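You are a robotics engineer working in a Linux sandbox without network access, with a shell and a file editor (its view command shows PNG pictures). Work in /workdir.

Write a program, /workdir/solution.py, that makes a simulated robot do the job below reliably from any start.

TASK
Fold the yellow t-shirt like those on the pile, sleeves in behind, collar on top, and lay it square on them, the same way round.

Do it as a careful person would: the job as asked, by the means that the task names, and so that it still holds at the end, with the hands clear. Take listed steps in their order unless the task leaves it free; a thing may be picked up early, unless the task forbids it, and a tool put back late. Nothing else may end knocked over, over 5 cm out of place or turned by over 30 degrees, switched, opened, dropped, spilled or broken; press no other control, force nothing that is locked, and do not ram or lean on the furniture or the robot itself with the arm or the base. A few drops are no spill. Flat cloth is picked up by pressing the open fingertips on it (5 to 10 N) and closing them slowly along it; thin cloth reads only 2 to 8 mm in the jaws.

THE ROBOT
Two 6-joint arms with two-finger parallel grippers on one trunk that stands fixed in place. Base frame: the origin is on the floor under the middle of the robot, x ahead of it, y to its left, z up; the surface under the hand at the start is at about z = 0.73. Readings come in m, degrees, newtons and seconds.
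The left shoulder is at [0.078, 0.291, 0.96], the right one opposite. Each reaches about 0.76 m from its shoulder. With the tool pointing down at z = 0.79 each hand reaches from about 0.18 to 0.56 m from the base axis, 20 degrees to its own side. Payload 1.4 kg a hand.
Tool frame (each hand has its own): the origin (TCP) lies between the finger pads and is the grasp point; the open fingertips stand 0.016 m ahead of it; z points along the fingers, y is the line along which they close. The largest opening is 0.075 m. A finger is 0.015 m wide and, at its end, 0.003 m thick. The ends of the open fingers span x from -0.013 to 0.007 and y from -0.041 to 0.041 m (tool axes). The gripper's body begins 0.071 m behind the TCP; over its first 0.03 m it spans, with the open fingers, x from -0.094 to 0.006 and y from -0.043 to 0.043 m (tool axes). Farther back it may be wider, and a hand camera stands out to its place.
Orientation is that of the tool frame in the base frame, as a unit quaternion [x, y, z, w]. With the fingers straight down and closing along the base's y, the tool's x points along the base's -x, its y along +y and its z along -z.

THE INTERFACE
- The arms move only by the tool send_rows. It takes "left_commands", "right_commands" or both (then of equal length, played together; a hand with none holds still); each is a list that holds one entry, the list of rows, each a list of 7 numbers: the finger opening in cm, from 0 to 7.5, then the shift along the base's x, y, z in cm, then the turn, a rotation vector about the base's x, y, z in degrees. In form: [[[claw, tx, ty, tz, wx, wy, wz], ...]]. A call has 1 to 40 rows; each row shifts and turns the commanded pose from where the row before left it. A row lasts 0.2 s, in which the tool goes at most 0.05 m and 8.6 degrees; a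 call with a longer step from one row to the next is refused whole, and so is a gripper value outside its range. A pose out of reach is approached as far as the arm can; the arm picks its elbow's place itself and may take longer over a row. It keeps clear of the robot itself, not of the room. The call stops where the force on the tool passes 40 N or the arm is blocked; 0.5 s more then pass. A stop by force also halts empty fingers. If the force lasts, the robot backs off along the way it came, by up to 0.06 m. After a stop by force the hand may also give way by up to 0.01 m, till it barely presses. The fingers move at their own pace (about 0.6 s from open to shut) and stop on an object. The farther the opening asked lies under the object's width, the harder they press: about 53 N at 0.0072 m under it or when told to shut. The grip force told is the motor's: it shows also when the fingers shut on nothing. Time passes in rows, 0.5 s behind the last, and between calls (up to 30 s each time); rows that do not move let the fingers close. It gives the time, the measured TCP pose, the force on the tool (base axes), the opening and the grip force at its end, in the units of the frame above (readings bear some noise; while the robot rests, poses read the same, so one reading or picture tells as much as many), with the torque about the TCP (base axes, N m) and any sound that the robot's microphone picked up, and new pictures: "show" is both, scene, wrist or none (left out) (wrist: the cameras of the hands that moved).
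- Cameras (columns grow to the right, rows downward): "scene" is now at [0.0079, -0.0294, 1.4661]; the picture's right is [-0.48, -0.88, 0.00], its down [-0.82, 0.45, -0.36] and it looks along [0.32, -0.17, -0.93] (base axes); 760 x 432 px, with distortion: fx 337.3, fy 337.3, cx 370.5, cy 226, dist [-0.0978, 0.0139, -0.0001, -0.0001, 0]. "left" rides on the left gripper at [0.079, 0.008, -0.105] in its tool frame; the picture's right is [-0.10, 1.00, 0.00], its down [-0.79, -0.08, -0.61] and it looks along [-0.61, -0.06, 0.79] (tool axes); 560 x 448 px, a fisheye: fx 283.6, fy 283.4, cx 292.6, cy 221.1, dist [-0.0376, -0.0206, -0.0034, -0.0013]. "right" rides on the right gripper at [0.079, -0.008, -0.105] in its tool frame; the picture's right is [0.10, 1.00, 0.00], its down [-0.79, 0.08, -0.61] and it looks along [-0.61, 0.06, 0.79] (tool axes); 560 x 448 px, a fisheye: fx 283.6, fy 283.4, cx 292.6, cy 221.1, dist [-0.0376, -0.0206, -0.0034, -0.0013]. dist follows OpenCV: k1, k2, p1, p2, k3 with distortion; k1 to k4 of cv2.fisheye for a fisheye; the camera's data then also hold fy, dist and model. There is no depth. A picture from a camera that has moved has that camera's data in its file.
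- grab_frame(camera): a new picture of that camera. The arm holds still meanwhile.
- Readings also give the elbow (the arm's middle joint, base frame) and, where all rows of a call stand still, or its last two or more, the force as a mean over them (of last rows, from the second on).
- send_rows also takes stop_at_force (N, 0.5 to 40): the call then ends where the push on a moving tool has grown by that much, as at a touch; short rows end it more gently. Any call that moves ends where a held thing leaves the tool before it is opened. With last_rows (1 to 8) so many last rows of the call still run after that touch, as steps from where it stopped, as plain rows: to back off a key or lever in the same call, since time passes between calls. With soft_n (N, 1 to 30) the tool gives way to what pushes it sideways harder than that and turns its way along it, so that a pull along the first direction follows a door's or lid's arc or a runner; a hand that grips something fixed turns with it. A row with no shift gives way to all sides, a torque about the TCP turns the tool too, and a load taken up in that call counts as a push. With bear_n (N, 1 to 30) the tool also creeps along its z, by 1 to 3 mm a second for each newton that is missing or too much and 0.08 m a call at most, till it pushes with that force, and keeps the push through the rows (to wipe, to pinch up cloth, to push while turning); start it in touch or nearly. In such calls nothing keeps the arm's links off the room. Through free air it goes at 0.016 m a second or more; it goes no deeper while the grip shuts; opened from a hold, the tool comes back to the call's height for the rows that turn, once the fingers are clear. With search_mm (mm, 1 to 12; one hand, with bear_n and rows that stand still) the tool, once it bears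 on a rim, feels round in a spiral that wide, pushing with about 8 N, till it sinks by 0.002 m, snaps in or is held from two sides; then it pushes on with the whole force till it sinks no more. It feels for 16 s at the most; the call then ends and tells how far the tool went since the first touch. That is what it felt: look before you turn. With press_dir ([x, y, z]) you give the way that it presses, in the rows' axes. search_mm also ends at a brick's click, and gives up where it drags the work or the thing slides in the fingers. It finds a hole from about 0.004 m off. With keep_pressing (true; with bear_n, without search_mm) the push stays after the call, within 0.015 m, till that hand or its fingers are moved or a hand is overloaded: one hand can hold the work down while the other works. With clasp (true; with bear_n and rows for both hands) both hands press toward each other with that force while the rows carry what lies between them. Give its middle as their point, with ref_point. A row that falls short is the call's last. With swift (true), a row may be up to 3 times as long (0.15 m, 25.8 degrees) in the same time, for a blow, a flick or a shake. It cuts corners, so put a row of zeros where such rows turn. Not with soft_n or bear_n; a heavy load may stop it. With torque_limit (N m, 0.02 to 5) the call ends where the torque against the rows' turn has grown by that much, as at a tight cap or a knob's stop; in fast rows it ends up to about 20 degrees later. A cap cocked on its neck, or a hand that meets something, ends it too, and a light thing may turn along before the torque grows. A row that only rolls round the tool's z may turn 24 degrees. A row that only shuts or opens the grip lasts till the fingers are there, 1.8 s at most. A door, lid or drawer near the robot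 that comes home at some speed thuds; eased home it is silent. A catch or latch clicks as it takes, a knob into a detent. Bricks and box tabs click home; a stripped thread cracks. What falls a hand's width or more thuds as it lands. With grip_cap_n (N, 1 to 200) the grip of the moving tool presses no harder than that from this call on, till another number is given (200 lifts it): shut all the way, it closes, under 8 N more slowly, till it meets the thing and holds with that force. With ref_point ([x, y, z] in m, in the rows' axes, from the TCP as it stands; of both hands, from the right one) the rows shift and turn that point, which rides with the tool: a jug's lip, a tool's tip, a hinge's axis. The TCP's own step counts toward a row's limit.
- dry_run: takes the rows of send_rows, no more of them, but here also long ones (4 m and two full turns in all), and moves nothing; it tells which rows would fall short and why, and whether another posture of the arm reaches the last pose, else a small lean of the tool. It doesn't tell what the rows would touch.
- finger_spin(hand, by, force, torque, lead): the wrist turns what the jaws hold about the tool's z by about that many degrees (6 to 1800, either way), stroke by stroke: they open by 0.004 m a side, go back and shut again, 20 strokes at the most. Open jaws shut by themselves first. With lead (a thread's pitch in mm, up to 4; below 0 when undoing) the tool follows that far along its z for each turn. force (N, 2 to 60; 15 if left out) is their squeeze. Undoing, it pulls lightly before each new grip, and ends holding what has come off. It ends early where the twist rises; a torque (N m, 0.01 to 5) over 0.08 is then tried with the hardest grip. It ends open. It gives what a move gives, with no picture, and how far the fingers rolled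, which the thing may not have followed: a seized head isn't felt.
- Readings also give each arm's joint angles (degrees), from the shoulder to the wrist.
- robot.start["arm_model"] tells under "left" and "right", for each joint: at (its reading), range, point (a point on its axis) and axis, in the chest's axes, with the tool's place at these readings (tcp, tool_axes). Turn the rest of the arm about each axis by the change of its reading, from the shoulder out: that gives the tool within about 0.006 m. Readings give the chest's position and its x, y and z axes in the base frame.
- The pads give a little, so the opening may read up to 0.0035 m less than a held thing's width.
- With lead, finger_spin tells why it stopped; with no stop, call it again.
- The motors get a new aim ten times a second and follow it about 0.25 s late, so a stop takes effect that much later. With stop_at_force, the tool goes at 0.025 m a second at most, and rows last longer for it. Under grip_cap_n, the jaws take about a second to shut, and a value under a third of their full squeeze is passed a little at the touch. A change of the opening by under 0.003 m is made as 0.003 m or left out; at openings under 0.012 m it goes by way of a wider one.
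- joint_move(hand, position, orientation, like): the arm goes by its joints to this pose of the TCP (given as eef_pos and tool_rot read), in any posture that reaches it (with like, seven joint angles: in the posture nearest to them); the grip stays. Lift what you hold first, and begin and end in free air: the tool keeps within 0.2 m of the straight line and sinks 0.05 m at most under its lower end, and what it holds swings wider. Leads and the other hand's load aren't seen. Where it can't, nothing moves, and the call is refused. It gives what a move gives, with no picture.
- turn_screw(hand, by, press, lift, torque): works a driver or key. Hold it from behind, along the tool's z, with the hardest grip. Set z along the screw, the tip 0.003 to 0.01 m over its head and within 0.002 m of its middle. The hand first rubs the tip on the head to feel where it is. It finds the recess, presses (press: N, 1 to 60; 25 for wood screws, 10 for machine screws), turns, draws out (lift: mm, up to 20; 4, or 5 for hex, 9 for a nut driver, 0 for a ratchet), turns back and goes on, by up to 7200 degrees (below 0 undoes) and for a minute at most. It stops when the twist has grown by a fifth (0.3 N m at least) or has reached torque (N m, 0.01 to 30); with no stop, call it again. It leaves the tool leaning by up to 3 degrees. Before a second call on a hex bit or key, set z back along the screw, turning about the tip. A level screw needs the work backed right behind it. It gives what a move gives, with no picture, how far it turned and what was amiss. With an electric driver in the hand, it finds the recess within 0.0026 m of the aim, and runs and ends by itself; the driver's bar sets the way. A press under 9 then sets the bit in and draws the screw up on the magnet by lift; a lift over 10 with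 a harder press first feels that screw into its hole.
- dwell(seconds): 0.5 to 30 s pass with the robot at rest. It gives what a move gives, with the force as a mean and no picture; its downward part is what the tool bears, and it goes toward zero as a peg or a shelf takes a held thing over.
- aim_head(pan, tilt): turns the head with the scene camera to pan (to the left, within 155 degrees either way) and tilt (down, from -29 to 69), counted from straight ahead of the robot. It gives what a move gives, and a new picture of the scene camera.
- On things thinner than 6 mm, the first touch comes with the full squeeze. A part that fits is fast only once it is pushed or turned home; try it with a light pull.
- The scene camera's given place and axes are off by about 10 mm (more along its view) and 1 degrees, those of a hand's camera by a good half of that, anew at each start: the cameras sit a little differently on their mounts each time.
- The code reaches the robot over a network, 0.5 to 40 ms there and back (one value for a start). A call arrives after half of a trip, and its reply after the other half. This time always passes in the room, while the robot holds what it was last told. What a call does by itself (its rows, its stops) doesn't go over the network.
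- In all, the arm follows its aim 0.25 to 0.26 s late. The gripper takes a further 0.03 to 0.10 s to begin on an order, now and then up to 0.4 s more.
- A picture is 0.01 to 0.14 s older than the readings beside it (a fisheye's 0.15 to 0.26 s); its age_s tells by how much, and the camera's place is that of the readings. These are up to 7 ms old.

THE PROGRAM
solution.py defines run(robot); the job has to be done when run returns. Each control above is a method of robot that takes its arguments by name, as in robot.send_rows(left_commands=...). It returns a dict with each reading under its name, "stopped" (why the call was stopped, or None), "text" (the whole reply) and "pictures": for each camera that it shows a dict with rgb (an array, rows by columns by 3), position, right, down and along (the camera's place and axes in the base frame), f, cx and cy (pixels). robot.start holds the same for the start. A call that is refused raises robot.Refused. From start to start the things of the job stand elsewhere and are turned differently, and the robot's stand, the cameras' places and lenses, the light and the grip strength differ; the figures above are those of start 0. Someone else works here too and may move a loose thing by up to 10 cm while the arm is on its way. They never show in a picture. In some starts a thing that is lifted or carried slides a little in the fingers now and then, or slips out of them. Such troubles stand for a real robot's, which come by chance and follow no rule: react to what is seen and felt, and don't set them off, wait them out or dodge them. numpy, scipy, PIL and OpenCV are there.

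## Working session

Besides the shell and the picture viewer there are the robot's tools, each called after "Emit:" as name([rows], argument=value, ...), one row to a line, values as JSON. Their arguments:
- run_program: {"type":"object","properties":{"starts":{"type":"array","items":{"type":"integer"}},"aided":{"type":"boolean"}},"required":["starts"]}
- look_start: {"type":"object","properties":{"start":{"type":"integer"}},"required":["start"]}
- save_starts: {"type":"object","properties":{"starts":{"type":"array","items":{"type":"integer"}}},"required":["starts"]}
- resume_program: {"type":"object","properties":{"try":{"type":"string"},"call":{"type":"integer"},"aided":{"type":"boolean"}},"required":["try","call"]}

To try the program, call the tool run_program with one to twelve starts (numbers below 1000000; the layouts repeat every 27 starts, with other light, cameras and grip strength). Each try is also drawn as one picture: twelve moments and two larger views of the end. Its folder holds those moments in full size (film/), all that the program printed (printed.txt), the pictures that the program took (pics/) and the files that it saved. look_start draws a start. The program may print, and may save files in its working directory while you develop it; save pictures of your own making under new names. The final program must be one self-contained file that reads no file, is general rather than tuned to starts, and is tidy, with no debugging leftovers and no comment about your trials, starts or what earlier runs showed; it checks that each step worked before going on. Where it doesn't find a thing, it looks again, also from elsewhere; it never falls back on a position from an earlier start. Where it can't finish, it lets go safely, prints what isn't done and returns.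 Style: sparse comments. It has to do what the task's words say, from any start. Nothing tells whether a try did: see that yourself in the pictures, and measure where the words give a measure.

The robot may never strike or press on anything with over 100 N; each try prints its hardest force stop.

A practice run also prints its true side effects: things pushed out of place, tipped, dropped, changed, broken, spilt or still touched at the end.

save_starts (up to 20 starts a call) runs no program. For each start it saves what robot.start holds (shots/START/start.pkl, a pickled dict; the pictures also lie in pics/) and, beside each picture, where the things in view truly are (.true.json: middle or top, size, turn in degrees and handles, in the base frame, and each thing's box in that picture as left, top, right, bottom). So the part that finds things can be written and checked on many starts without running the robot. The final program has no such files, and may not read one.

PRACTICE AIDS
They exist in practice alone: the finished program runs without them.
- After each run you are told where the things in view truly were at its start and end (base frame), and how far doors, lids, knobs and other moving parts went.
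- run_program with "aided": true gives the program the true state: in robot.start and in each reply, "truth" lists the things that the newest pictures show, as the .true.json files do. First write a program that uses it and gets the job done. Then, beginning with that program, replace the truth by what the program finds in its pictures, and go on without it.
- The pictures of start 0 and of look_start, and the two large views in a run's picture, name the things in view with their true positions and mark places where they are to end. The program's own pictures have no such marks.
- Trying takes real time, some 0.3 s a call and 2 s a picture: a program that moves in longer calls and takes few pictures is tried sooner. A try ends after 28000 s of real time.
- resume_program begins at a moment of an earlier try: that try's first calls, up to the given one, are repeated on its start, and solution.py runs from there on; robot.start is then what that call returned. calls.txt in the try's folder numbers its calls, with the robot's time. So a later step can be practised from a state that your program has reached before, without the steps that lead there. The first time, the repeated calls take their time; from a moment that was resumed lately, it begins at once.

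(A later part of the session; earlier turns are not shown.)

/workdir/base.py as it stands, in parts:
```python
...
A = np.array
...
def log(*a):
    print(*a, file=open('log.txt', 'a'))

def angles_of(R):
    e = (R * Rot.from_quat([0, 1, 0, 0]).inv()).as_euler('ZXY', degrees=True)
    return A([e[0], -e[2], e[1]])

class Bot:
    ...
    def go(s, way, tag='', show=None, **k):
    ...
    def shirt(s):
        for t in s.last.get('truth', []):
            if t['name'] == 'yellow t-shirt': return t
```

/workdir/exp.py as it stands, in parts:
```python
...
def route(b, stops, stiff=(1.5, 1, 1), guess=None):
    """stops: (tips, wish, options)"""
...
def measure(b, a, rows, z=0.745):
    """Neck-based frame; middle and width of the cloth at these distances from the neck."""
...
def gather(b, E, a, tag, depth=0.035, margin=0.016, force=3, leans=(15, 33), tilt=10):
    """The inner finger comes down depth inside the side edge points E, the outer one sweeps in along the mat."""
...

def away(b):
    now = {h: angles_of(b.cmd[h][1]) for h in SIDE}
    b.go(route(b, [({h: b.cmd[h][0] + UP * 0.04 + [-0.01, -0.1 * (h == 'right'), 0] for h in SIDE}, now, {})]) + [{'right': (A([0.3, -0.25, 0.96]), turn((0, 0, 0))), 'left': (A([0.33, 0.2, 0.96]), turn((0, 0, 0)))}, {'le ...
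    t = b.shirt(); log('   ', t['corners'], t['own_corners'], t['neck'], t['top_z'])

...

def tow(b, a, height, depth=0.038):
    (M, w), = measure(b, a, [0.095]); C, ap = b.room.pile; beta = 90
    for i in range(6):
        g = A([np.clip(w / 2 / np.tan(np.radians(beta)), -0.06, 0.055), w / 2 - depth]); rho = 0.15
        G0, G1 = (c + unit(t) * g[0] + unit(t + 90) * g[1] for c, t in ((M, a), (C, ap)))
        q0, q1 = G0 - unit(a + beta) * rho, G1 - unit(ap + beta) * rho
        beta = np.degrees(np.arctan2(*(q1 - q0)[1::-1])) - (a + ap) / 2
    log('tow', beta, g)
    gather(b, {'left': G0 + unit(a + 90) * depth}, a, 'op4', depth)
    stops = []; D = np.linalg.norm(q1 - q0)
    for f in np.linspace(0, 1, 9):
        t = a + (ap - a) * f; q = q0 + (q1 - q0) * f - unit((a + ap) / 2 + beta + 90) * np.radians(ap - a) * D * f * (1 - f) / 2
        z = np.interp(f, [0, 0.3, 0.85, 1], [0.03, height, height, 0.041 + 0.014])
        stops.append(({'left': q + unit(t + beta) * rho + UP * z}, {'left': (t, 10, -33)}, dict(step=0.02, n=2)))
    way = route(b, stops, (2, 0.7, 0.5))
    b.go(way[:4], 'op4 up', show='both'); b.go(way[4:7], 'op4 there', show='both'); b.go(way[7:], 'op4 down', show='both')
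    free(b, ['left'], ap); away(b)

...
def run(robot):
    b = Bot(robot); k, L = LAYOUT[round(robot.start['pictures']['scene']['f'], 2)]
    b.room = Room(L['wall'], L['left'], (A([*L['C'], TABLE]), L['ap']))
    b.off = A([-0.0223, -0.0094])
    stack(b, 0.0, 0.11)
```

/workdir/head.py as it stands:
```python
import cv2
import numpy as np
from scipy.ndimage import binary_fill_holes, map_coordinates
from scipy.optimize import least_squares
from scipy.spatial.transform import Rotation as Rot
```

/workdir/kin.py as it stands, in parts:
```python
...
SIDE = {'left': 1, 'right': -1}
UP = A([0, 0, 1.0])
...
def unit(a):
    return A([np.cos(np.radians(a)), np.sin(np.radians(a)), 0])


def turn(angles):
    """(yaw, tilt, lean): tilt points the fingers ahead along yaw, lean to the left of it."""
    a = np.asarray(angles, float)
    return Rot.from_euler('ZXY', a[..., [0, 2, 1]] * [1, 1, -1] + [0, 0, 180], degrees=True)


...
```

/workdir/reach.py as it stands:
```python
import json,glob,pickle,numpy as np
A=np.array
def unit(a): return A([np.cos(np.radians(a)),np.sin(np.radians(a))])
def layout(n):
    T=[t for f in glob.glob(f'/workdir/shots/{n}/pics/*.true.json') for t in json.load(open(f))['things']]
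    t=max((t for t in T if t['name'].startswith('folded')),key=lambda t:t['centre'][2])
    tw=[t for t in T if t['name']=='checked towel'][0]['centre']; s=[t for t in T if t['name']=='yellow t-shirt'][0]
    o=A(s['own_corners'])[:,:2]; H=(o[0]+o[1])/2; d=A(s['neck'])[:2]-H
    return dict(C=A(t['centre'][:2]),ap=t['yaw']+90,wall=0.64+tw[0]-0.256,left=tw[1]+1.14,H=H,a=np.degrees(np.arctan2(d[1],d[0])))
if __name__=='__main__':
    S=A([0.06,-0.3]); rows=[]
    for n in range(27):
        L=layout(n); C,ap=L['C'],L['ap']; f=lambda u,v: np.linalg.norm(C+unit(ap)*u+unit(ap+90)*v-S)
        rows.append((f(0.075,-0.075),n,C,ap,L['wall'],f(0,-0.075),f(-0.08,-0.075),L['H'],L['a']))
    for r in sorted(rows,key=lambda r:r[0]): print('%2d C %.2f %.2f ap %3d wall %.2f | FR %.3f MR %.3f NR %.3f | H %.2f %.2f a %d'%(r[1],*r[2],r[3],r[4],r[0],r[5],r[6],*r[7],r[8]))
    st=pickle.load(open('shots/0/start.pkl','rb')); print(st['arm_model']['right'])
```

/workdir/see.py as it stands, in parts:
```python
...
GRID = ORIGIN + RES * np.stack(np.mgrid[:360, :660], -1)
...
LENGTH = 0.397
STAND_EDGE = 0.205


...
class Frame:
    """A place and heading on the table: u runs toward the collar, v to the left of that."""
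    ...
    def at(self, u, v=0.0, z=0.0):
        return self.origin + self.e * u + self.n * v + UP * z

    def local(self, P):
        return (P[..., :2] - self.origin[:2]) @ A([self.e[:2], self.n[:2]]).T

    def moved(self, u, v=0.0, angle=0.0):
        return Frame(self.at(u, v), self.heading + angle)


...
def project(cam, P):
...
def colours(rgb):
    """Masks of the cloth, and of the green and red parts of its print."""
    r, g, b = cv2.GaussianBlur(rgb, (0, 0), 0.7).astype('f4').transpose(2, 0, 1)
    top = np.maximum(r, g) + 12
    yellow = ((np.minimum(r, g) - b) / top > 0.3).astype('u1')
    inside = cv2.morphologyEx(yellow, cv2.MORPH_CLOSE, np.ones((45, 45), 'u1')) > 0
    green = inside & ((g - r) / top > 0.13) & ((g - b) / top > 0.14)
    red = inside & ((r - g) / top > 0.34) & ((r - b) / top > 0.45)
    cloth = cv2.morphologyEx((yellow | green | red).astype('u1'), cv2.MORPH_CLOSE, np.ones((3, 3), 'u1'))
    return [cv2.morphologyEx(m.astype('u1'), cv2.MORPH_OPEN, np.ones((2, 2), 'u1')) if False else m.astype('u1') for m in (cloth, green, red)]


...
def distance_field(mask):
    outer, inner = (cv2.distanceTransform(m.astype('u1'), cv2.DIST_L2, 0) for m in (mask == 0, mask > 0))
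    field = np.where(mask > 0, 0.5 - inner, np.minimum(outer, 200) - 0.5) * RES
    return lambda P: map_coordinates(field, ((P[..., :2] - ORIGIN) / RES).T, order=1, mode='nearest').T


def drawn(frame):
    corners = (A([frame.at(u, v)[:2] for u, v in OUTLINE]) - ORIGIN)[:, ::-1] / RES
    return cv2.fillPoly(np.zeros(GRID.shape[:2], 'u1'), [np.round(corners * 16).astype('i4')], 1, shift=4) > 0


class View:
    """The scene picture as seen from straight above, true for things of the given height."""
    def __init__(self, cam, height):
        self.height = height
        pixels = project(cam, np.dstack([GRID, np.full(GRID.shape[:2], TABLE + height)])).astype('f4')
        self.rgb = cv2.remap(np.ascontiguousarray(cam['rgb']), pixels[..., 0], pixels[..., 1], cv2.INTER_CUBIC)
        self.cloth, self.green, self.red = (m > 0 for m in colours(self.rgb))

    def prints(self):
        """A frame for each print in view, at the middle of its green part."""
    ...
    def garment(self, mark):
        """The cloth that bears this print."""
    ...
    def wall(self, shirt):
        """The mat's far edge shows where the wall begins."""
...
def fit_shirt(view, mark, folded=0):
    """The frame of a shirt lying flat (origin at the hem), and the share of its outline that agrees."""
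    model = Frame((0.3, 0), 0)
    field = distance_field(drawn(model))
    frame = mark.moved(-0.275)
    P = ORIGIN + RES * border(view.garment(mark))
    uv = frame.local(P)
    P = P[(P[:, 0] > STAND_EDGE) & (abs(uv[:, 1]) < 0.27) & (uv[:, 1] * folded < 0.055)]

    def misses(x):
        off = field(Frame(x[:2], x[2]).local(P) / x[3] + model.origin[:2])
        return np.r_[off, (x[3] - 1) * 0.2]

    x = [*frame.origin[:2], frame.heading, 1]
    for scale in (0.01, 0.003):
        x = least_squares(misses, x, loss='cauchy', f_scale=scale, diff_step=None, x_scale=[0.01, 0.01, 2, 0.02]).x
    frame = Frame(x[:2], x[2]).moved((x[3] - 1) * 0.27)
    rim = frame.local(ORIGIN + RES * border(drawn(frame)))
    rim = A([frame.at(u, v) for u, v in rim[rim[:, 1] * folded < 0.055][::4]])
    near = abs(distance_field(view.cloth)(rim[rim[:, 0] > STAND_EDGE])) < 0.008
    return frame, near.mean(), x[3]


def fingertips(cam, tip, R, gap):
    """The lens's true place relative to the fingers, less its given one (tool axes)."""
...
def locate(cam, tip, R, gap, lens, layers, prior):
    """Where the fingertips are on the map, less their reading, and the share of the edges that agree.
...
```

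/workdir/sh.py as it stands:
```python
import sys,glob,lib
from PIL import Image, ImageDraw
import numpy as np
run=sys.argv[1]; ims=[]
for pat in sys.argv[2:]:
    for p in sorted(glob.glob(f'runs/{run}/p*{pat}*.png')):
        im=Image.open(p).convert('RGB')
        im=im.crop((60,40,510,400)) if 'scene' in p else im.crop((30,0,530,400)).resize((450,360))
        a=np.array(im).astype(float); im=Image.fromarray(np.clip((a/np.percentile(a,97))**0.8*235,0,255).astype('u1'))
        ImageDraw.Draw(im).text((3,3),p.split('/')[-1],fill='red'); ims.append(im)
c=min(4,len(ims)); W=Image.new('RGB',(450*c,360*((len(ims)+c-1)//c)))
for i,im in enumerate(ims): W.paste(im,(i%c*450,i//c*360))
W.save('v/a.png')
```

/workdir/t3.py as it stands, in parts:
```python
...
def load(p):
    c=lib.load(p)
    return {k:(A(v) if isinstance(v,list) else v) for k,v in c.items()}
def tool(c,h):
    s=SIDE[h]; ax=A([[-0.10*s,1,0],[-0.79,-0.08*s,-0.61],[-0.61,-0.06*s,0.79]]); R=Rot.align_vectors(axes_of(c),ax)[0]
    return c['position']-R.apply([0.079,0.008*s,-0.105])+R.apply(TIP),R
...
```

```bash
cd /workdir; python3 - <<'E'
t=open('see.py').read()
t=t.replace("P = P[(P[:, 0] > STAND_EDGE) & (abs(uv[:, 1]) < 0.27) & (uv[:, 1] * folded < 0.055)]","P = P[(uv[:, 0] > 0.06) & (abs(uv[:, 1]) < 0.27) & (uv[:, 1] * folded < 0.055)]")
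t=t.replace("""    rim = A([frame.at(u, v) for u, v in rim[rim[:, 1] * folded < 0.055][::4]])
    near = abs(distance_field(view.cloth)(rim[rim[:, 0] > STAND_EDGE])) < 0.008""","""    rim = A([frame.at(u, v) for u, v in rim[(rim[:, 1] * folded < 0.055) & (rim[:, 0] > 0.06)][::4]])
    near = abs(distance_field(view.cloth)(rim)) < 0.01""")
t=t.replace("STAND_EDGE = 0.205\n","").replace("mark.moved(-0.275)","mark.moved(-0.269)").replace("loss='cauchy', f_scale=scale, diff_step=None,","loss='cauchy', f_scale=scale,")
t=t.replace("    return [cv2.morphologyEx(m.astype('u1'), cv2.MORPH_OPEN, np.ones((2, 2), 'u1')) if False else m.astype('u1') for m in (cloth, green, red)]","    return cloth > 0, green, red").replace("(m > 0 for m in colours(self.rgb))","colours(self.rgb)")
open('see.py','w').write(t)
E
cat > t4.py <<'E'
from t3 import *
def calibrated(s,run='022'):
    c=load(f'runs/{run}_start{s}/p01_start_scene'); v=View(c,0.002); M=v.prints(); F=[fit_shirt(v,m) for m in M]; i=np.argmax([f[1] for f in F]); f,q,sc=F[i]
    shift=(c['position']-f.at(0.27))*(1/sc-1)
    return c,shift,M[i]
def scene(p,shift,h):
    c=load(p); c['position']=c['position']+shift; return View(c,h)
if __name__=='__main__':
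  for s in [10,3,19,8,16,7,20,5,9,18,14,21]:
    L=reach.layout(s); c,shift,m=calibrated(s); v=scene(f'runs/022_start{s}/p01_start_scene',shift,0.002); f,q,sc=fit_shirt(v,m); off=f.at(0.3)[:2]-(L['H']+reach.unit(L['a'])*0.3)
    vp=scene(f'runs/022_start{s}/p01_start_scene',shift,0.039); p=[k for k in vp.prints() if np.linalg.norm(k.origin-m.origin)>0.1][0]
    uv=p.local(GRID[vp.garment(p)&~cv2.dilate(drawn(f).astype('u1'),np.ones((21,21),'u1')).astype(bool)]); T=Frame(L['C']+off,L['ap'])
    rows=np.arange(-0.035,0.08,0.005); E=A([(lambda w:(w.max(),w.min()))(uv[abs(uv[:,0]-r)<0.002,1]) for r in rows]); k=np.polyfit(rows,E.mean(1),1)
    print(s,'q %.2f sc %.3f'%(q,sc),'off',(off*1000).round(),'da %.1f'%(f.heading-L['a']),'wall %.3f'%(v.wall(f)-off[0]-L['wall']),'pile print',T.local(p.origin).round(3),'%.1f'%(p.heading-L['ap']),'far %.3f'%np.percentile(uv[:,0],99.7),'mid %.3f edge-heading %.1f'%(k[1],p.heading+np.degrees(k[0])-L['ap']),'w',(E[:,0]-E[:,1])[[0,-1]].round(3),'near %.3f'%uv[:,0].min())
E
python3 t4.py
```

```text
10 q 1.00 sc 1.000 off [-5. -7.] da -0.3 wall -0.002 pile print [-0.028 -0.   ] 2.2 far 0.112 mid -0.007 edge-heading -12.7 w [0.158 0.128] near -0.084
3 q 1.00 sc 1.000 off [-1.  8.] da 0.6 wall 0.000 pile print [-0.034 -0.005] 3.1 far 0.112 mid -0.003 edge-heading -0.6 w [0.16 0.17] near -0.088
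19 q 1.00 sc 1.000 off [ 2. -8.] da 0.2 wall -0.001 pile print [-0.032 -0.005] 2.6 far 0.109 mid -0.001 edge-heading 1.1 w [0.156 0.166] near -0.091
8 q 1.00 sc 0.999 off [-2.  8.] da 0.3 wall 0.001 pile print [-0.035 -0.005] 2.5 far 0.113 mid -0.002 edge-heading 0.2 w [0.158 0.167] near -0.088
16 q 1.00 sc 1.000 off [13.  9.] da 0.1 wall 0.000 pile print [-0.03  -0.004] 2.6 far 0.112 mid -0.001 edge-heading -0.7 w [0.157 0.167] near -0.087
7 q 1.00 sc 1.000 off [-20.   3.] da -0.1 wall 0.001 pile print [-0.026  0.001] 2.6 far 0.110 mid -0.005 edge-heading -1.3 w [0.157 0.166] near -0.089
20 q 1.00 sc 1.000 off [6. 9.] da -0.7 wall 0.001 pile print [-0.026 -0.003] 2.9 far 0.113 mid -0.001 edge-heading -0.9 w [0.157 0.167] near -0.087
5 q 1.00 sc 1.000 off [  4. -26.] da 0.4 wall 0.000 pile print [-0.033 -0.008] 3.5 far 0.111 mid -0.003 edge-heading -0.4 w [0.153 0.163] near -0.082
9 q 1.00 sc 1.000 off [-1. 10.] da 0.7 wall 0.000 pile print [-0.034 -0.003] 2.6 far 0.111 mid 0.005 edge-heading -4.4 w [0.148 0.17 ] near -0.094
18 q 1.00 sc 1.001 off [ -3. -10.] da -0.5 wall -0.001 pile print [-0.025 -0.001] 1.5 far 0.110 mid -0.001 edge-heading -1.9 w [0.156 0.168] near -0.090
14 q 1.00 sc 1.000 off [29.  8.] da -0.4 wall -0.000 pile print [-0.029 -0.001] 4.0 far 0.116 mid -0.010 edge-heading -7.8 w [0.163 0.168] near -0.080
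21 q 1.00 sc 1.000 off [ 13. -15.] da 0.5 wall 0.000 pile print [-0.035 -0.003] 1.8 far 0.110 mid 0.002 edge-heading -0.6 w [0.161 0.168] near -0.088
```

```bash
cd /workdir; cat > t5.py <<'E'
from t4 import *
from PIL import Image
o=lambda h:'left' if h=='right' else 'right'
ims=[]
for s in [3,19,16,7,5,9,18,14,21]:
    L=open(f'runs/022_start{s}/log.txt').read(); m=re.search(r"plan \[\(\d+, (-?1), [-\d.]+, -?\d+, '(\w+)', '(\w+)'",L); s1,f1,f2=int(m[1]),m[2],m[3]
    c,shift,mark=calibrated(s); lens={}; out=[]
    for h in SIDE:
        r=[]
        for p,g in [(f'runs/022_start{s}/pics/000_{h}',0.075)]+[(q[:-4],0.04) for k in ('op1f','op2f','op3a','op3') for q in glob.glob(f'runs/022_start{s}/p*{k}_over_{h}.png') if k[-1]!='f' or h==o(f1 if k=='op1f' else f2)]:
            w=load(p); tip,R=tool(w,h)
            try: l,seen=fingertips(w,tip,R,g); r.append(l)
            except Exception as e: print(e)
        lens[h]=r[0]; print(s,h,[(l*1000).round().astype(int).tolist() for l in r])
    for op,far,sp,folded in (('op1',f1,'p01_start',0),('op2',f2,'p04_op1_park',s1)):
        v=scene(f'runs/022_start{s}/{sp}_scene',shift,0.002); mk=min(v.prints(),key=lambda k:np.linalg.norm(k.origin-mark.origin)); f,q,sc=fit_shirt(v,mk,folded)
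        shape=np.where((f.local(GRID)[...,1]*folded<0.055),drawn(f),v.garment(mk)); layers=[(0,distance_field(shape),0.002,0.002),(1,distance_field(v.green),0.002,0.002),(2,distance_field(v.red),0.002,0.002)]
        txt='   %s q %.2f sc %.3f'%(op,q,sc)
        for tag,h in ((op+'f',far),(op+'f',o(far)),(op+'n',o(far))):
            w=load(glob.glob(f'runs/022_start{s}/p*{tag}_over_{h}.png')[0][:-4]); tip,R=tool(w,h); t0=time.time()
            d,k=locate(w,tip,R,0.04,lens[h],layers,np.zeros(3)); txt+=' | %s %s d %s rot %s k %.2f n %d'%(tag[-1],h[0],(locate.x[:3]*1000).round().astype(int),np.degrees(locate.x[3:]).round().astype(int),k,locate.count)
        print(txt,'t %.2f'%(time.time()-t0))
E
python3 t5.py
```

```text
3 left [[24, 12, -35], [-22, -10, 31], [-4, -4, 4], [-5, -4, 6]]
3 right [[-19, 9, 38], [7, 3, -6], [7, 4, -6], [-28, 2, 42]]
   op1 q 1.00 sc 1.001 | f l d [20 -5 -3] rot [ 4 -2  5] k 0.89 n 159 | f r d [-11 -56   8] rot [18 -3  1] k 1.00 n 145 | n r d [-27  12   0] rot [ 1 -1  1] k 0.90 n 114 t 0.16
   op2 q 1.00 sc 0.993 | f r d [-24  19  12] rot [ -3 -10  -1] k 0.57 n 270 | f l d [ 11 -18  -5] rot [ 4 -2  1] k 0.61 n 100 | n l d [ 7 28 -8] rot [-4  0  1] k 0.59 n 176 t 0.17
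19 left [[-9, 0, 17], [-29, -8, 45], [-8, 0, 17]]
19 right [[29, -6, -19], [6, 5, 5], [7, 5, 3], [7, 5, 4], [8, 5, 3]]
   op1 q 1.00 sc 1.000 | f l d [-1 -5 15] rot [-1 -7  0] k 0.97 n 172 | f r d [21 -6 -5] rot [-2 -1  1] k 0.72 n 147 | n r d [ 19 -33 -25] rot [1 0 0] k 0.84 n 203 t 0.28
   op2 q 0.87 sc 0.997 | f l d [  9 -12  12] rot [-1 -4 -2] k 0.55 n 263 | f r d [ 28 -34   0] rot [-4  0  9] k 0.88 n 60 | n r d [ 4  5 -3] rot [-6  1  5] k 0.52 n 93 t 0.20
16 left [[0, -3, 0], [0, -3, 0], [1, -3, -2], [0, -3, 0]]
16 right [[-7, 16, 12], [14, 14, -10], [14, 14, -10], [14, 14, -9]]
   op1 q 1.00 sc 1.000 | f r d [-12   1   7] rot [ 0 -3  0] k 1.00 n 225 | f l d [19 14  0] rot [ 2 -2 -2] k 1.00 n 159 | n l d [ 5 29 -1] rot [ 2 -3 -2] k 1.00 n 148 t 0.12
   op2 q 1.00 sc 0.999 | f l d [7 5 0] rot [ 4 -4  1] k 0.68 n 197 | f r d [-9  2  2] rot [ 6  0 -2] k 0.90 n 88 | n r d [-16   8   6] rot [-5 -2 -4] k 0.94 n 124 t 0.14
7 left [[-21, -11, 25], [3, 0, -5], [3, 0, -5], [4, 0, -5]]
7 right [[-7, 10, 11], [-7, 10, 11], [-6, 10, 10], [-8, 10, 13]]
   op1 q 1.00 sc 1.000 | f l d [-47  10  11] rot [-1 -5 -2] k 0.90 n 201 | f r d [-18  -1   1] rot [ 1 -1 -2] k 1.00 n 153 | n r d [-29  -7   0] rot [-1 -2 -2] k 1.00 n 142 t 0.10
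   op2 q 0.99 sc 0.999 | f r d [-22  -1   2] rot [ 2 -3 -4] k 0.75 n 228 | f l d [-39  -4   1] rot [-4 -2  1] k 0.94 n 103 | n l d [-47  -3   6] rot [10 -3  3] k 0.98 n 131 t 0.26
5 left [[-3, 6, -3], [-4, 6, -2], [-3, 6, -4], [-1, 7, -7], [-2, 6, -4]]
5 right [[11, 13, -10], [2, 10, 7], [-1, 10, 10]]
   op1 q 1.00 sc 1.000 | f r d [ 18 -31  -8] rot [ 0 -2  3] k 1.00 n 160 | f l d [  2 -27  -1] rot [-3 -4  1] k 1.00 n 80 | n l d [ -7 -25   1] rot [-3 -3  2] k 1.00 n 146 t 0.08
   op2 q 0.91 sc 1.004 | f r d [12  5  0] rot [-6 -7 -2] k 0.58 n 224 | f l d [  5 -36  -2] rot [ 1 -2  2] k 1.00 n 101 | n l d [ -5 -12  -9] rot [-5 -1  0] k 1.00 n 136 t 0.10
9 left [[-15, -9, 29], [5, 2, 2], [5, 2, 2], [-26, -3, 34]]
9 right [[-8, 0, 8], [-8, 0, 9], [-7, -1, 6], [-7, 0, 7]]
   op1 q 1.00 sc 1.000 | f l d [-28  21   2] rot [ 2  0 -2] k 0.83 n 187 | f r d [ 4 -1  0] rot [ 1 -1 -2] k 1.00 n 147 | n r d [-9  0  2] rot [ 0 -2 -3] k 1.00 n 136 t 0.08
   op2 q 1.00 sc 1.003 | f r d [ 6 11  1] rot [-2 -9 -5] k 0.67 n 181 | f l d [-24  25   9] rot [-1 -4  0] k 0.72 n 125 | n l d [-18  17  10] rot [ 9  0 -2] k 0.96 n 158 t 0.13
18 left [[-3, 1, 12], [9, -3, -2], [9, -3, 0], [8, -3, 1]]
18 right [[14, -10, -4], [-1, -2, 7], [-1, -2, 5], [0, -2, 5]]
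   op1 q 1.00 sc 1.001 | f l d [-16 -14   6] rot [-1 -4  1] k 1.00 n 196 | f r d [15  0 -8] rot [-3  0 -4] k 0.87 n 173 | n r d [  4 -29  -4] rot [ 2 -1 -2] k 0.93 n 181 t 0.09
   op2 q 1.00 sc 1.009 | f r d [26 -6 -2] rot [-1 -7 -5] k 0.75 n 183 | f l d [-23 -31  -3] rot [-1 -3  5] k 0.97 n 93 | n l d [-27 -16   2] rot [ 2 -3  3] k 0.94 n 125 t 0.11
14 left [[-1, -4, 5], [-1, -3, 3], [1, -3, 2], [1, -3, 2]]
14 right [[-4, -3, 7], [-4, -3, 7], [-2, -3, 4], [-4, -3, 7]]
   op1 q 1.00 sc 1.000 | f l d [21 16  4] rot [ 3  0 -1] k 0.86 n 160 | f r d [33  1  1] rot [1 0 0] k 1.00 n 171 | n r d [22 -9  2] rot [-3 -1  1] k 1.00 n 157 t 0.16
   op2 q 1.00 sc 1.010 | f r d [24 -2 -1] rot [-4 -4 -4] k 0.90 n 166 | f l d [27 15  0] rot [3 1 0] k 0.90 n 100 | n l d [23 30 -6] rot [ 0  0 -1] k 0.94 n 158 t 0.09
21 left [[-12, -1, 1], [-5, -2, 3], [-4, -2, 1], [-4, -2, 1], [-5, -2, 2]]
21 right [[-15, 16, 1], [1, -1, 2], [1, -1, 3]]
   op1 q 1.00 sc 1.000 | f r d [ -4 -33  -6] rot [ 0 -4  2] k 0.99 n 149 | f l d [14 -6 -3] rot [-3  3 -2] k 0.91 n 162 | n l d [ 3 -6  1] rot [ 1 -1 -4] k 0.99 n 118 t 0.20
   op2 q 0.92 sc 0.969 | f r d [ 9 -3 -4] rot [-4 -5 -4] k 0.62 n 144 | f l d [ 10 -11  -5] rot [ 0  0 -2] k 0.88 n 148 | n l d [ 0  4 -5] rot [-3 -2 -3] k 0.98 n 139 t 0.15
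```

```bash
cd /workdir; sed -i 's/lens\[h\]=r\[0\]; print(s,h,.*$/lens[h]=min(r,key=lambda a:sum(min(np.linalg.norm(a-b),0.005) for b in r))/' t5.py; python3 t5.py
```

```text
   op1 q 1.00 sc 1.001 | f l d [-3 -7  4] rot [ 4 -3  1] k 0.82 n 157 | f r d [ 1  8 -1] rot [ 1 -4  1] k 1.00 n 152 | n r d [-18  -5  -1] rot [ 0 -4  1] k 1.00 n 139 t 0.15
   op2 q 1.00 sc 0.993 | f r d [ 6 15  6] rot [-4 -9 -5] k 0.70 n 255 | f l d [-2  8  0] rot [1 0 1] k 0.87 n 127 | n l d [-8 19 -5] rot [-3 -1  2] k 0.94 n 152 t 0.10
   op1 q 1.00 sc 1.000 | f l d [-1 -5 15] rot [-1 -7  0] k 0.97 n 172 | f r d [  7 -24  -1] rot [-4  0  1] k 1.00 n 139 | n r d [  1 -31  -1] rot [-3  0  0] k 1.00 n 172 t 0.17
   op2 q 0.87 sc 0.997 | f l d [  9 -12  12] rot [-1 -4 -2] k 0.55 n 263 | f r d [ 19 -55   1] rot [ 4  3 11] k 0.85 n 65 | n r d [ -5 -12  -4] rot [-10   1   5] k 0.55 n 91 t 0.25
   op1 q 1.00 sc 1.000 | f r d [15  0  4] rot [ 0 -3 -1] k 1.00 n 228 | f l d [19 14  0] rot [ 2 -2 -2] k 1.00 n 159 | n l d [ 5 29  0] rot [ 2 -3 -2] k 1.00 n 149 t 0.09
   op2 q 1.00 sc 0.999 | f l d [7 5 1] rot [ 4 -4  1] k 0.67 n 202 | f r d [4 9 0] rot [ 1 -1 -3] k 0.93 n 89 | n r d [-2 -4 -4] rot [ 1 -1 -1] k 0.95 n 131 t 0.12
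   op1 q 1.00 sc 1.000 | f l d [-18   5   9] rot [ 0 -5  0] k 0.95 n 209 | f r d [-18   0   1] rot [ 1 -1 -2] k 1.00 n 153 | n r d [-28  -7   0] rot [ 0 -2 -2] k 1.00 n 142 t 0.09
   op2 q 0.99 sc 0.999 | f r d [-21   0   2] rot [ 2 -3 -4] k 0.75 n 228 | f l d [-24  -2  -1] rot [ 0 -2  1] k 0.93 n 113 | n l d [-32   8  -8] rot [-1 -4 -1] k 0.96 n 145 t 0.11
   op1 q 1.00 sc 1.000 | f r d [  0 -23   1] rot [ 0 -5  1] k 0.80 n 164 | f l d [  3 -26   0] rot [-3 -3  1] k 1.00 n 77 | n l d [ -6 -25   1] rot [-3 -3  2] k 1.00 n 146 t 0.15
   op2 q 0.91 sc 1.004 | f r d [ 4 22  2] rot [ -7 -10   0] k 0.56 n 233 | f l d [  5 -37  -2] rot [ 1 -2  2] k 1.00 n 102 | n l d [ -5 -12  -9] rot [-5 -1  0] k 1.00 n 136 t 0.15
   op1 q 1.00 sc 1.000 | f l d [-3 18 -6] rot [3 0 0] k 0.87 n 182 | f r d [ 4 -1  0] rot [ 1 -1 -2] k 1.00 n 147 | n r d [-9  0  2] rot [ 0 -2 -3] k 1.00 n 136 t 0.10
   op2 q 1.00 sc 1.003 | f r d [ 6 11  1] rot [-2 -9 -5] k 0.67 n 181 | f l d [-4 10  0] rot [2 1 1] k 0.93 n 108 | n l d [ -4  26 -11] rot [ 0  0 -4] k 0.96 n 154 t 0.13
   op1 q 1.00 sc 1.001 | f l d [ 0 -9  5] rot [-1 -4  1] k 1.00 n 198 | f r d [  3 -15   0] rot [ 0  0 -4] k 1.00 n 149 | n r d [ -7 -27   0] rot [-2 -1 -3] k 1.00 n 164 t 0.08
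   op2 q 1.00 sc 1.009 | f r d [ 2 -5  0] rot [-1  0 -7] k 0.74 n 183 | f l d [-18 -11   0] rot [-2 -4  5] k 0.91 n 100 | n l d [-18  -5  -5] rot [-1 -2  2] k 0.95 n 132 t 0.36
   op1 q 1.00 sc 1.000 | f l d [22 16  3] rot [ 3  0 -1] k 0.88 n 157 | f r d [34  1  1] rot [1 0 0] k 1.00 n 172 | n r d [22 -9  2] rot [-3 -1  1] k 1.00 n 157 t 0.10
   op2 q 1.00 sc 1.010 | f r d [25 -2 -1] rot [-4 -4 -4] k 0.88 n 168 | f l d [27 14  0] rot [3 0 0] k 0.90 n 99 | n l d [24 31 -8] rot [-1  0 -1] k 0.94 n 158 t 0.13
   op1 q 1.00 sc 1.000 | f r d [ 11 -20   5] rot [ 0 -4  2] k 0.99 n 184 | f l d [22 -6 -4] rot [-3  3 -2] k 0.92 n 174 | n l d [11 -7  0] rot [ 1 -1 -4] k 0.99 n 122 t 0.15
   op2 q 0.92 sc 0.969 | f r d [19 11  2] rot [ -5 -11  -3] k 0.69 n 214 | f l d [ 18 -11  -4] rot [ 1  0 -2] k 0.90 n 154 | n l d [ 7  6 -6] rot [-3 -2 -3] k 0.98 n 142 t 0.11
```

```bash
cd /workdir; cat > t6.py <<'E'
from t4 import *
from PIL import Image
acc=[]
u,v=np.meshgrid(np.arange(0.42,-0.02,-0.0005),np.arange(0.26,-0.26,-0.0005),indexing='ij')
for s in [10,3,19,8,16,7,5,9,18,21]:
    c,shift,m=calibrated(s); c['position']=c['position']+shift; f,q,sc=fit_shirt(View(c,0.002),m)
    px=project(c,f.origin+u[...,None]*f.e+v[...,None]*f.n+UP*0.002).astype('f4'); im=cv2.remap(c['rgb'],px[...,0],px[...,1],cv2.INTER_CUBIC); acc.append(colours(cv2.resize(im,None,fx=.25,fy=.25,interpolation=cv2.INTER_AREA))[0]*1.0); last=im if s!=18 and len(acc)>1 and 0 else (im if s==18 else locals().get('last'))
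m=cv2.resize(np.mean(acc,0),u.shape[::-1]); im=last.copy(); im[abs(m-0.5)<0.08]=(0,0,255)
cv2.polylines(im,[np.round(np.c_[(0.26-OUTLINE[:,1]),(0.42-OUTLINE[:,0])]/0.0005).astype('i4')],True,(255,0,255)); Image.fromarray(im).save('v/a.png')
cs=max(cv2.findContours((m>0.5).astype('u1'),cv2.RETR_EXTERNAL,cv2.CHAIN_APPROX_NONE)[0],key=len); p=cv2.approxPolyDP(cs,3.5,True)[:,0]; print(np.c_[0.42-p[:,1]*0.0005,0.26-p[:,0]*0.0005].round(3).tolist())
E
python3 t6.py
```

```text
[[0.301, 0.234], [0.297, 0.236], [0.288, 0.234], [0.219, 0.188], [0.219, 0.182], [0.229, 0.158], [0.229, 0.154], [0.225, 0.15], [0.003, 0.15], [0.001, 0.147], [-0.002, 0.134], [-0.001, -0.141], [0.003, -0.149], [0.224, -0.15], [0.229, -0.153], [0.23, -0.157], [0.219, -0.184], [0.221, -0.19], [0.292, -0.236], [0.3, -0.235], [0.307, -0.228], [0.348, -0.155], [0.382, -0.07], [0.394, -0.052], [0.394, -0.046], [0.388, -0.035], [0.384, -0.021], [0.384, 0.005], [0.386, 0.03], [0.395, 0.052], [0.382, 0.069], [0.339, 0.171], [0.312, 0.219]]
```

View /workdir/v/a.png

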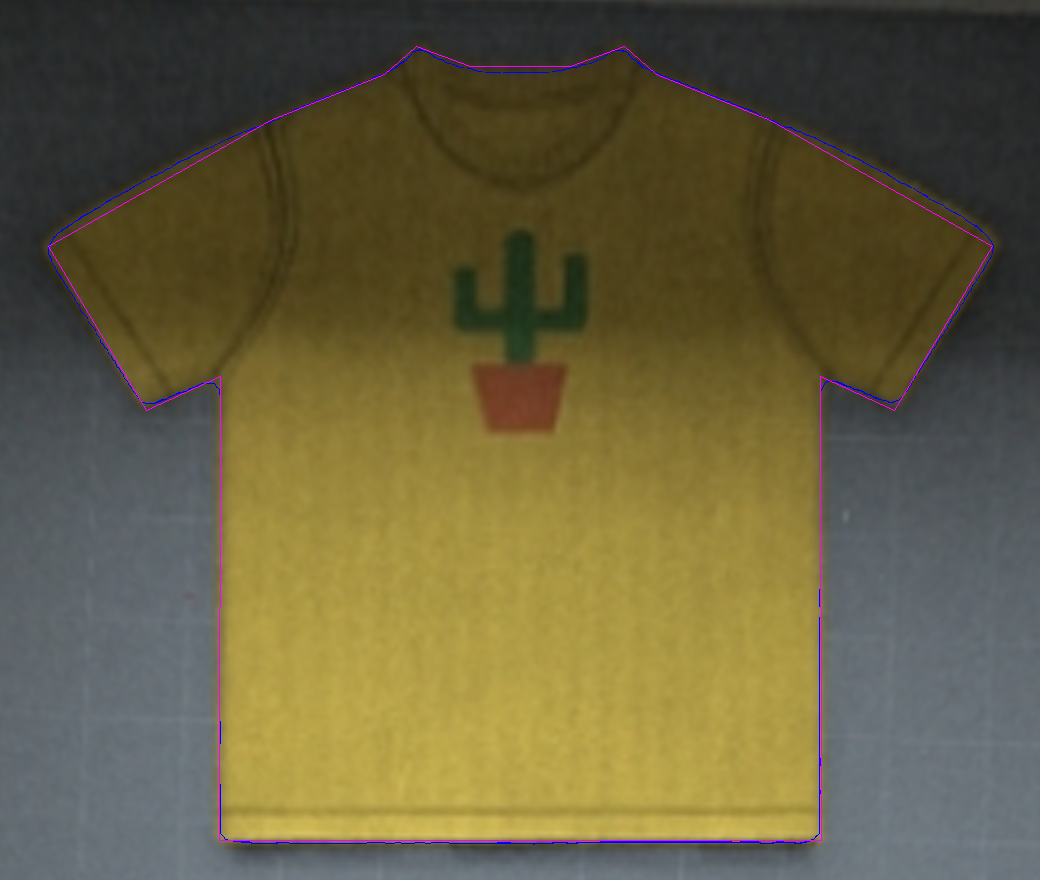

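```bash
cd /workdir; python3 - <<'E'
import reach,numpy as np
S=np.array([0.06,-0.3]); rows=[]
for n in range(27):
    L=reach.layout(n); C,ap=L['C'],L['ap']; f=lambda u,v: np.linalg.norm(C+reach.unit(ap)*u+reach.unit(ap+90)*v-S)
    ymax=C[1]+0.1*abs(np.sin(np.radians(ap)))+0.09*np.cos(np.radians(ap))
    rows.append((f(0.05,-0.048),n,C,ap,L['wall'],L['left'],ymax,f(-0.03,-0.048),L['H'],L['a']))
for r in sorted(rows,key=lambda r:r[0]): print('%2d C %.2f %.2f ap %3d wall %.2f left %.2f ymax %.2f | touch %.3f end %.3f | H %.2f %.2f a %d'%(r[1],*r[2],r[3],r[4],r[5],r[6],r[0],r[7],*r[8],r[9]))
E
```

```text
 5 C 0.36 0.28 ap -13 wall 0.69 left 0.60 ymax 0.39 | touch 0.623 end 0.601 | H 0.18 -0.13 a 2
 4 C 0.35 0.29 ap   8 wall 0.64 left 0.60 ymax 0.39 | touch 0.650 end 0.601 | H 0.20 -0.08 a -2
16 C 0.32 0.32 ap   8 wall 0.69 left 0.65 ymax 0.42 | touch 0.661 end 0.617 | H 0.26 -0.02 a -3
21 C 0.38 0.27 ap  27 wall 0.64 left 0.60 ymax 0.39 | touch 0.666 end 0.596 | H 0.20 -0.08 a -11
20 C 0.32 0.34 ap  11 wall 0.64 left 0.65 ymax 0.44 | touch 0.675 end 0.628 | H 0.20 -0.03 a -4
23 C 0.40 0.34 ap  -2 wall 0.64 left 0.65 ymax 0.43 | touch 0.700 end 0.662 | H 0.22 -0.08 a 4
 3 C 0.38 0.35 ap   5 wall 0.64 left 0.70 ymax 0.45 | touch 0.708 end 0.663 | H 0.20 -0.07 a 1
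14 C 0.38 0.39 ap -25 wall 0.69 left 0.70 ymax 0.51 | touch 0.716 end 0.715 | H 0.18 -0.06 a 1
11 C 0.42 0.31 ap  15 wall 0.69 left 0.65 ymax 0.43 | touch 0.717 end 0.657 | H 0.18 -0.06 a 2
18 C 0.35 0.38 ap  16 wall 0.69 left 0.70 ymax 0.49 | touch 0.735 end 0.682 | H 0.26 -0.01 a 1
26 C 0.27 0.43 ap   7 wall 0.64 left 0.70 ymax 0.53 | touch 0.738 end 0.704 | H 0.20 -0.01 a 0
 9 C 0.53 0.25 ap  16 wall 0.69 left 0.60 ymax 0.36 | touch 0.741 end 0.672 | H 0.25 -0.13 a 8
 7 C 0.51 0.32 ap -14 wall 0.74 left 0.65 ymax 0.43 | touch 0.742 end 0.709 | H 0.29 -0.10 a 6
13 C 0.39 0.43 ap -31 wall 0.69 left 0.70 ymax 0.56 | touch 0.754 end 0.763 | H 0.18 -0.04 a 0
10 C 0.39 0.41 ap  -6 wall 0.64 left 0.70 ymax 0.51 | touch 0.756 end 0.727 | H 0.21 -0.02 a -1
 1 C 0.50 0.36 ap -27 wall 0.74 left 0.65 ymax 0.49 | touch 0.756 end 0.745 | H 0.27 -0.05 a -10
22 C 0.51 0.27 ap  32 wall 0.74 left 0.60 ymax 0.40 | touch 0.763 end 0.686 | H 0.29 -0.11 a -4
19 C 0.47 0.35 ap   6 wall 0.64 left 0.70 ymax 0.45 | touch 0.766 end 0.714 | H 0.20 0.00 a 2
 8 C 0.39 0.38 ap  23 wall 0.64 left 0.70 ymax 0.50 | touch 0.767 end 0.704 | H 0.22 0.02 a 1
25 C 0.33 0.46 ap -12 wall 0.64 left 0.75 ymax 0.57 | touch 0.772 end 0.759 | H 0.19 -0.00 a 9
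 2 C 0.35 0.45 ap   7 wall 0.69 left 0.75 ymax 0.55 | touch 0.786 end 0.745 | H 0.23 -0.02 a 11
 0 C 0.48 0.36 ap  16 wall 0.64 left 0.70 ymax 0.47 | touch 0.791 end 0.728 | H 0.21 -0.02 a -2
15 C 0.36 0.47 ap   2 wall 0.74 left 0.80 ymax 0.57 | touch 0.811 end 0.777 | H 0.26 0.09 a 0
 6 C 0.41 0.45 ap   6 wall 0.64 left 0.75 ymax 0.55 | touch 0.814 end 0.770 | H 0.18 0.03 a -1
12 C 0.41 0.51 ap -20 wall 0.64 left 0.80 ymax 0.63 | touch 0.840 end 0.834 | H 0.20 0.04 a 2
17 C 0.49 0.47 ap -10 wall 0.74 left 0.75 ymax 0.58 | touch 0.857 end 0.828 | H 0.27 0.06 a 3
24 C 0.55 0.47 ap   2 wall 0.69 left 0.75 ymax 0.56 | touch 0.904 end 0.856 | H 0.22 0.09 a -8
```

```bash
cd /workdir; cp see.py see_new.py; python3 - <<'E'
t=open('exp.py').read()
a=t.index('def away(b):'); b=t.index('def tow(b')
new='''def report(b, tag):
    t = b.shirt(); C, ap = b.room.pile; f = lambda p: [round(float((A(p) - C)[:2] @ unit(ap + k)[:2]), 3) for k in (0, 90)]
    log('   ', tag, 'corners', [f(p) for p in t['corners']], 'own', [f(p) for p in t['own_corners']], 'neck', f(t['neck']), t['top_z'])

def away(b):
    now = {h: angles_of(b.cmd[h][1]) for h in SIDE}
    b.go([{'right': (A([0.36, -0.33, 1.0]), turn((0, 30, 0))), 'left': (A([0.36, 0.33, 1.08]), turn((0, 50, 0)))}], 'away', show='scene')
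    report(b, 'end')

def free(b, hands, ap):
    out = {h: unit(ap + 90) * SIDE[h] for h in hands}; now = {h: angles_of(b.cmd[h][1]) for h in hands}
    b.go([{**{h: (b.cmd[h][0] + out[h] * 0.012, None, 3.0) for h in hands}, 'n': 3}] + route(b, [({h: b.cmd[h][0] + out[h] * 0.045 + UP * 0.005 for h in hands}, now, dict(n=3)), ({h: b.cmd[h][0] + out[h] * 0.06 + UP * 0.06 for h in hands}, now, {})]), 'op4 free', show='wrist')

def stack(b, a, back, short, up=45, depth=0.04):
    (G, w), = measure(b, a, [back]); e, n = unit(a), unit(a + 90)
    gather(b, {h: G + n * SIDE[h] * w / 2 for h in SIDE}, a, 'op4', depth, leans=(12, 30))
    w = w / 2 - depth + 0.002
    def held(h, aa, pitch, lean): return angles_of(Rot.from_rotvec(-unit(aa + 90) * pitch, degrees=True) * turn((aa, 10, -lean * SIDE[h])))
    def two(p, aa, pitch, lean=40, **kk): return ({h: p + unit(aa + 90) * w * SIDE[h] for h in SIDE}, {h: held(h, aa, pitch, lean) for h in SIDE}, kk)
    C, ap = b.room.pile; e2, n2 = unit(ap), unit(ap + 90); S = (1, 1, 0.5); end = -0.035
    def on(u, z, pitch, **kk): return two(C - n2 * short + e2 * u + UP * (0.041 + z), ap, pitch, **kk)
    u0 = end + 0.04
    top = G + e * 0.06 + UP * 0.18; there = C - n2 * short + e2 * u0 + UP * 0.18
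    b.go(route(b, [two(G + UP * 0.04, a, 5, 32, n=3), two(G + e * 0.03 + UP * 0.1, a, up / 2, step=0.025), two(top, a, up, step=0.025)], S), 'op4 up', show='both')
    b.go(route(b, [two(top + (there - top) * f, a + (ap - a) * f, up, step=0.025) for f in (0.33, 0.66, 1)], S), 'op4 there', show='both'); report(b, 'there')
    b.go(route(b, [on(u0, 0.075, up, step=0.015), on(end + 0.015, 0.045, up * 0.6, step=0.015), on(end, 0.018, 0, step=0.015)], S), 'op4 down', show='both'); report(b, 'down')
    if short:
        free(b, ['right'], ap)
        b.go([{'right': (b.cmd['right'][0] + A([-0.05, -0.2, 0.06]),)}], 'op4 short', show='scene'); report(b, 'short')
        b.go(route(b, [({'left': b.cmd['left'][0] + n2 * short * f + UP * z}, {'left': held('left', ap, 0, 45)}, dict(step=0.012)) for f, z in ((0.25, 0.02), (0.75, 0.02), (1, 0))]), 'op4 drag', show='wrist')
        free(b, ['left'], ap)
    else: free(b, SIDE, ap)
    away(b)

'''
t=t[:a]+new+t[b:]
t=t.replace("stack(b, 0.0, 0.11)","stack(b, 0.0, 0.11, 0.09)")
open('exp.py','w').write(t)
E
cat base.py kin.py see_022.py exp.py > solution.py; python3 fake.py 14; tail -12 /tmp/log.txt | cut -c1-200
```

```text
14 | cpu 6.2
op4 up     r1 t8.8 | l 0.515 0.135 0.910 (-30 62 -27) e[0 0 0] Fz 0 g 3.0/0 | r 0.515 -0.247 0.910 (30 62 27) e[0 0 0] Fz 1 g 3.0/0
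op4 there  r1 t13.3 | l 0.428 0.480 0.910 (-48 60 -9) e[0 0 0] Fz 0 g 3.0/0 | r 0.267 0.134 0.910 (5 59 27) e[0 0 0] Fz 1 g 3.0/0
    there corners [[0.076, -0.63], [0.386, -0.565], [0.18, -0.152], [-0.058, -0.36]] own [[-0.058, -0.36], [0.076, -0.63], [0.386, -0.565], [0.18, -0.152]] neck [0.354, -0.323] 0.739
op4 down   r3 t16.0 | l 0.392 0.497 0.789 (-30 24 -32) e[0 0 0] Fz 0 g 3.0/0 | r 0.231 0.151 0.789 (-18 4 14) e[0 0 0] Fz 1 g 3.0/0
    down corners [[0.076, -0.63], [0.386, -0.565], [0.18, -0.152], [-0.058, -0.36]] own [[-0.058, -0.36], [0.076, -0.63], [0.386, -0.565], [0.18, -0.152]] neck [0.354, -0.323] 0.739
op4 free   r3 t18.1 | r 0.205 0.097 0.849 (-18 4 14) e[0 0 0] Fz 1 g 30.0/0
op4 short  r4 t19.8 | r 0.155 -0.103 0.909 (-18 4 14) e[0 0 0] Fz 1 g 30.0/0
    short corners [[0.076, -0.63], [0.386, -0.565], [0.18, -0.152], [-0.058, -0.36]] own [[-0.058, -0.36], [0.076, -0.63], [0.386, -0.565], [0.18, -0.152]] neck [0.354, -0.323] 0.739
op4 drag   r4 t22.3 | l 0.430 0.579 0.789 (-25 11 -11) e[0 0 0] Fz 0 g 3.0/0
op4 free   r5 t24.4 | l 0.455 0.633 0.849 (-18 10 6) e[0 0 0] Fz 0 g 30.0/0
away       r6 t26.9 | l 0.360 0.330 1.080 (0 50 0) e[0 0 0] Fz 0 g 30.0/0 | r 0.360 -0.330 1.000 (0 29 0) e[0 0 0] Fz 1 g 30.0/0
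    end corners [[0.076, -0.63], [0.386, -0.565], [0.18, -0.152], [-0.058, -0.36]] own [[-0.058, -0.36], [0.076, -0.63], [0.386, -0.565], [0.18, -0.152]] neck [0.354, -0.323] 0.739
```

Emit:
resume_program(try="018_start14", call=20, aided=true)

```text
start 14: the program ran to its end; ended at 105 s after 11 calls; force stops 0; side effects: none; picture: runs/024_start14/film.png
truly, at the start (base frame, m): yellow t-shirt middle [0.385, -0.056, 0.732], its own corners (two of the hem, then the upper outer ends) [[0.176, 0.089, 0.732], [0.184, -0.212, 0.732], [0.492, -0.284, 0.733], [0.48, 0.177, 0.733]], the middle of its top edge [0.565, -0.051, 0.732], 100% lying open; checked towel middle [0.306, -0.441, 0.752], its own corners [[0.275, -0.335, 0.731], [0.234, -0.404, 0.731], [0.371, -0.559, 0.731], [0.386, -0.385, 0.737]], 22% lying open; folded yellow t-shirt middle [0.381, 0.391, 0.76], turned -115.0 degrees; folded yellow t-shirt middle [0.373, 0.398, 0.74], turned -118.0 degrees; teal tray middle [0.572, -0.46, 0.742], turned -90.0 degrees
truly, at the end (base frame, m): yellow t-shirt middle [0.349, 0.381, 0.78], its own corners (two of the hem, then the upper outer ends) [[0.435, 0.404, 0.772], [0.34, 0.314, 0.732], [0.405, 0.354, 0.777], [0.414, 0.37, 0.772]], the middle of its top edge [0.414, 0.335, 0.772], 26% lying open; checked towel middle [0.306, -0.441, 0.752], its own corners [[0.275, -0.335, 0.731], [0.234, -0.404, 0.731], [0.371, -0.559, 0.731], [0.386, -0.385, 0.737]], 22% lying open; folded yellow t-shirt middle [0.394, 0.413, 0.76], turned -120.0 degrees; folded yellow t-shirt middle [0.377, 0.405, 0.74], turned -119.0 degrees; teal tray middle [0.572, -0.46, 0.742], turned -90.0 degrees
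```

```bash
cd /workdir; cat runs/024_start14/log.txt; python3 sh.py 024_start14 there_left there_right down_left down_right free_right drag_left free_left up_scene there_scene short_scene away_scene
```

```text
measure [0.188] 0.189
op4 over   r5 t75.6 | l 0.296 0.067 0.773 (0 9 -12) e[3 3 4] Fz 1 g 56.2/0 | r 0.295 -0.099 0.773 (0 9 12) e[2 0 4] Fz 2 g 56.2/0
op4 press  r19 t77.8 | l 0.297 0.063 0.741 (0 10 -13) e[10 -3  7] Fz 3 g 56.2/0 | r 0.294 -0.098 0.740 (0 10 12) e[7 5 5] Fz 1 g 56.2/0
op4 shut   r62 t81.0 | l 0.296 0.035 0.745 (0 11 -32) e[10 -9 16] Fz 7 g 7.9/11 | r 0.295 -0.073 0.741 (0 10 31) e[ 8  7 11] Fz 7 g 7.9/19
op4 up     r96 t83.6 | l 0.354 0.043 0.905 (-28 60 -27) e[ 1  4 -5] Fz -1 g 4.3/54 | r 0.353 -0.075 0.906 (29 60 27) e[ 0 -2 -4] Fz -1 g 7.2/17
op4 there  r150 t88.1 | l 0.371 0.356 0.909 (-53 62 -27) e[ 0 -2 -1] Fz -1 g 4.3/54 | r 0.326 0.255 0.913 (6 61 27) e[ 2 -2  3] Fz -1 g 7.2/16
    there corners [[0.079, -0.186], [0.06, 0.013], [-0.04, -0.021], [-0.033, -0.176]] own [[0.051, -0.029], [0.058, -0.134], [0.079, -0.078], [0.068, -0.064]] neck [0.082, -0.088] 0.948
op4 down   r193 t92.0 | l 0.339 0.378 0.791 (-25 11 -39) e[4 3 2] Fz 2 g 4.3/54 | r 0.289 0.273 0.793 (-18 0 34) e[ 2 -1  4] Fz 2 g 7.2/16
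    down corners [[0.051, -0.17], [0.033, 0.019], [-0.084, -0.018], [-0.082, -0.178]] own [[0.04, -0.019], [-0.016, -0.118], [0.04, -0.081], [0.041, -0.066]] neck [0.055, -0.092] 0.816
op4 free   r227 t95.1 | r 0.266 0.220 0.845 (-19 0 34) e[ 4  1 -4] Fz -1 g 30.2/0
op4 short  r247 t97.1 | r 0.217 0.026 0.909 (-19 0 34) e[5 7 0] Fz -0 g 30.2/0
    short corners [[0.057, -0.171], [0.033, 0.019], [-0.084, -0.018], [-0.085, -0.17]] own [[0.039, -0.019], [-0.021, -0.107], [0.039, -0.081], [0.041, -0.066]] neck [0.057, -0.092] 0.816
op4 drag   r277 t100.1 | l 0.375 0.453 0.794 (-23 13 -38) e[ 2 -3  5] Fz 0 g 4.3/54
op4 free   r298 t102.5 | l 0.400 0.513 0.845 (-19 21 -28) e[ 2  2 -4] Fz -1 g 29.9/0
away       r305 t105.3 | l 0.362 0.332 1.077 (0 49 0) e[ 2  2 -3] Fz -1 g 29.9/0 | r 0.357 -0.328 0.999 (0 29 0) e[-3  2 -1] Fz -1 g 30.2/0
    end corners [[0.058, -0.106], [0.047, 0.081], [-0.093, 0.062], [-0.104, -0.101]] own [[0.043, 0.035], [-0.005, -0.087], [0.037, -0.023], [0.039, -0.005]] neck [0.054, -0.037] 0.812
```

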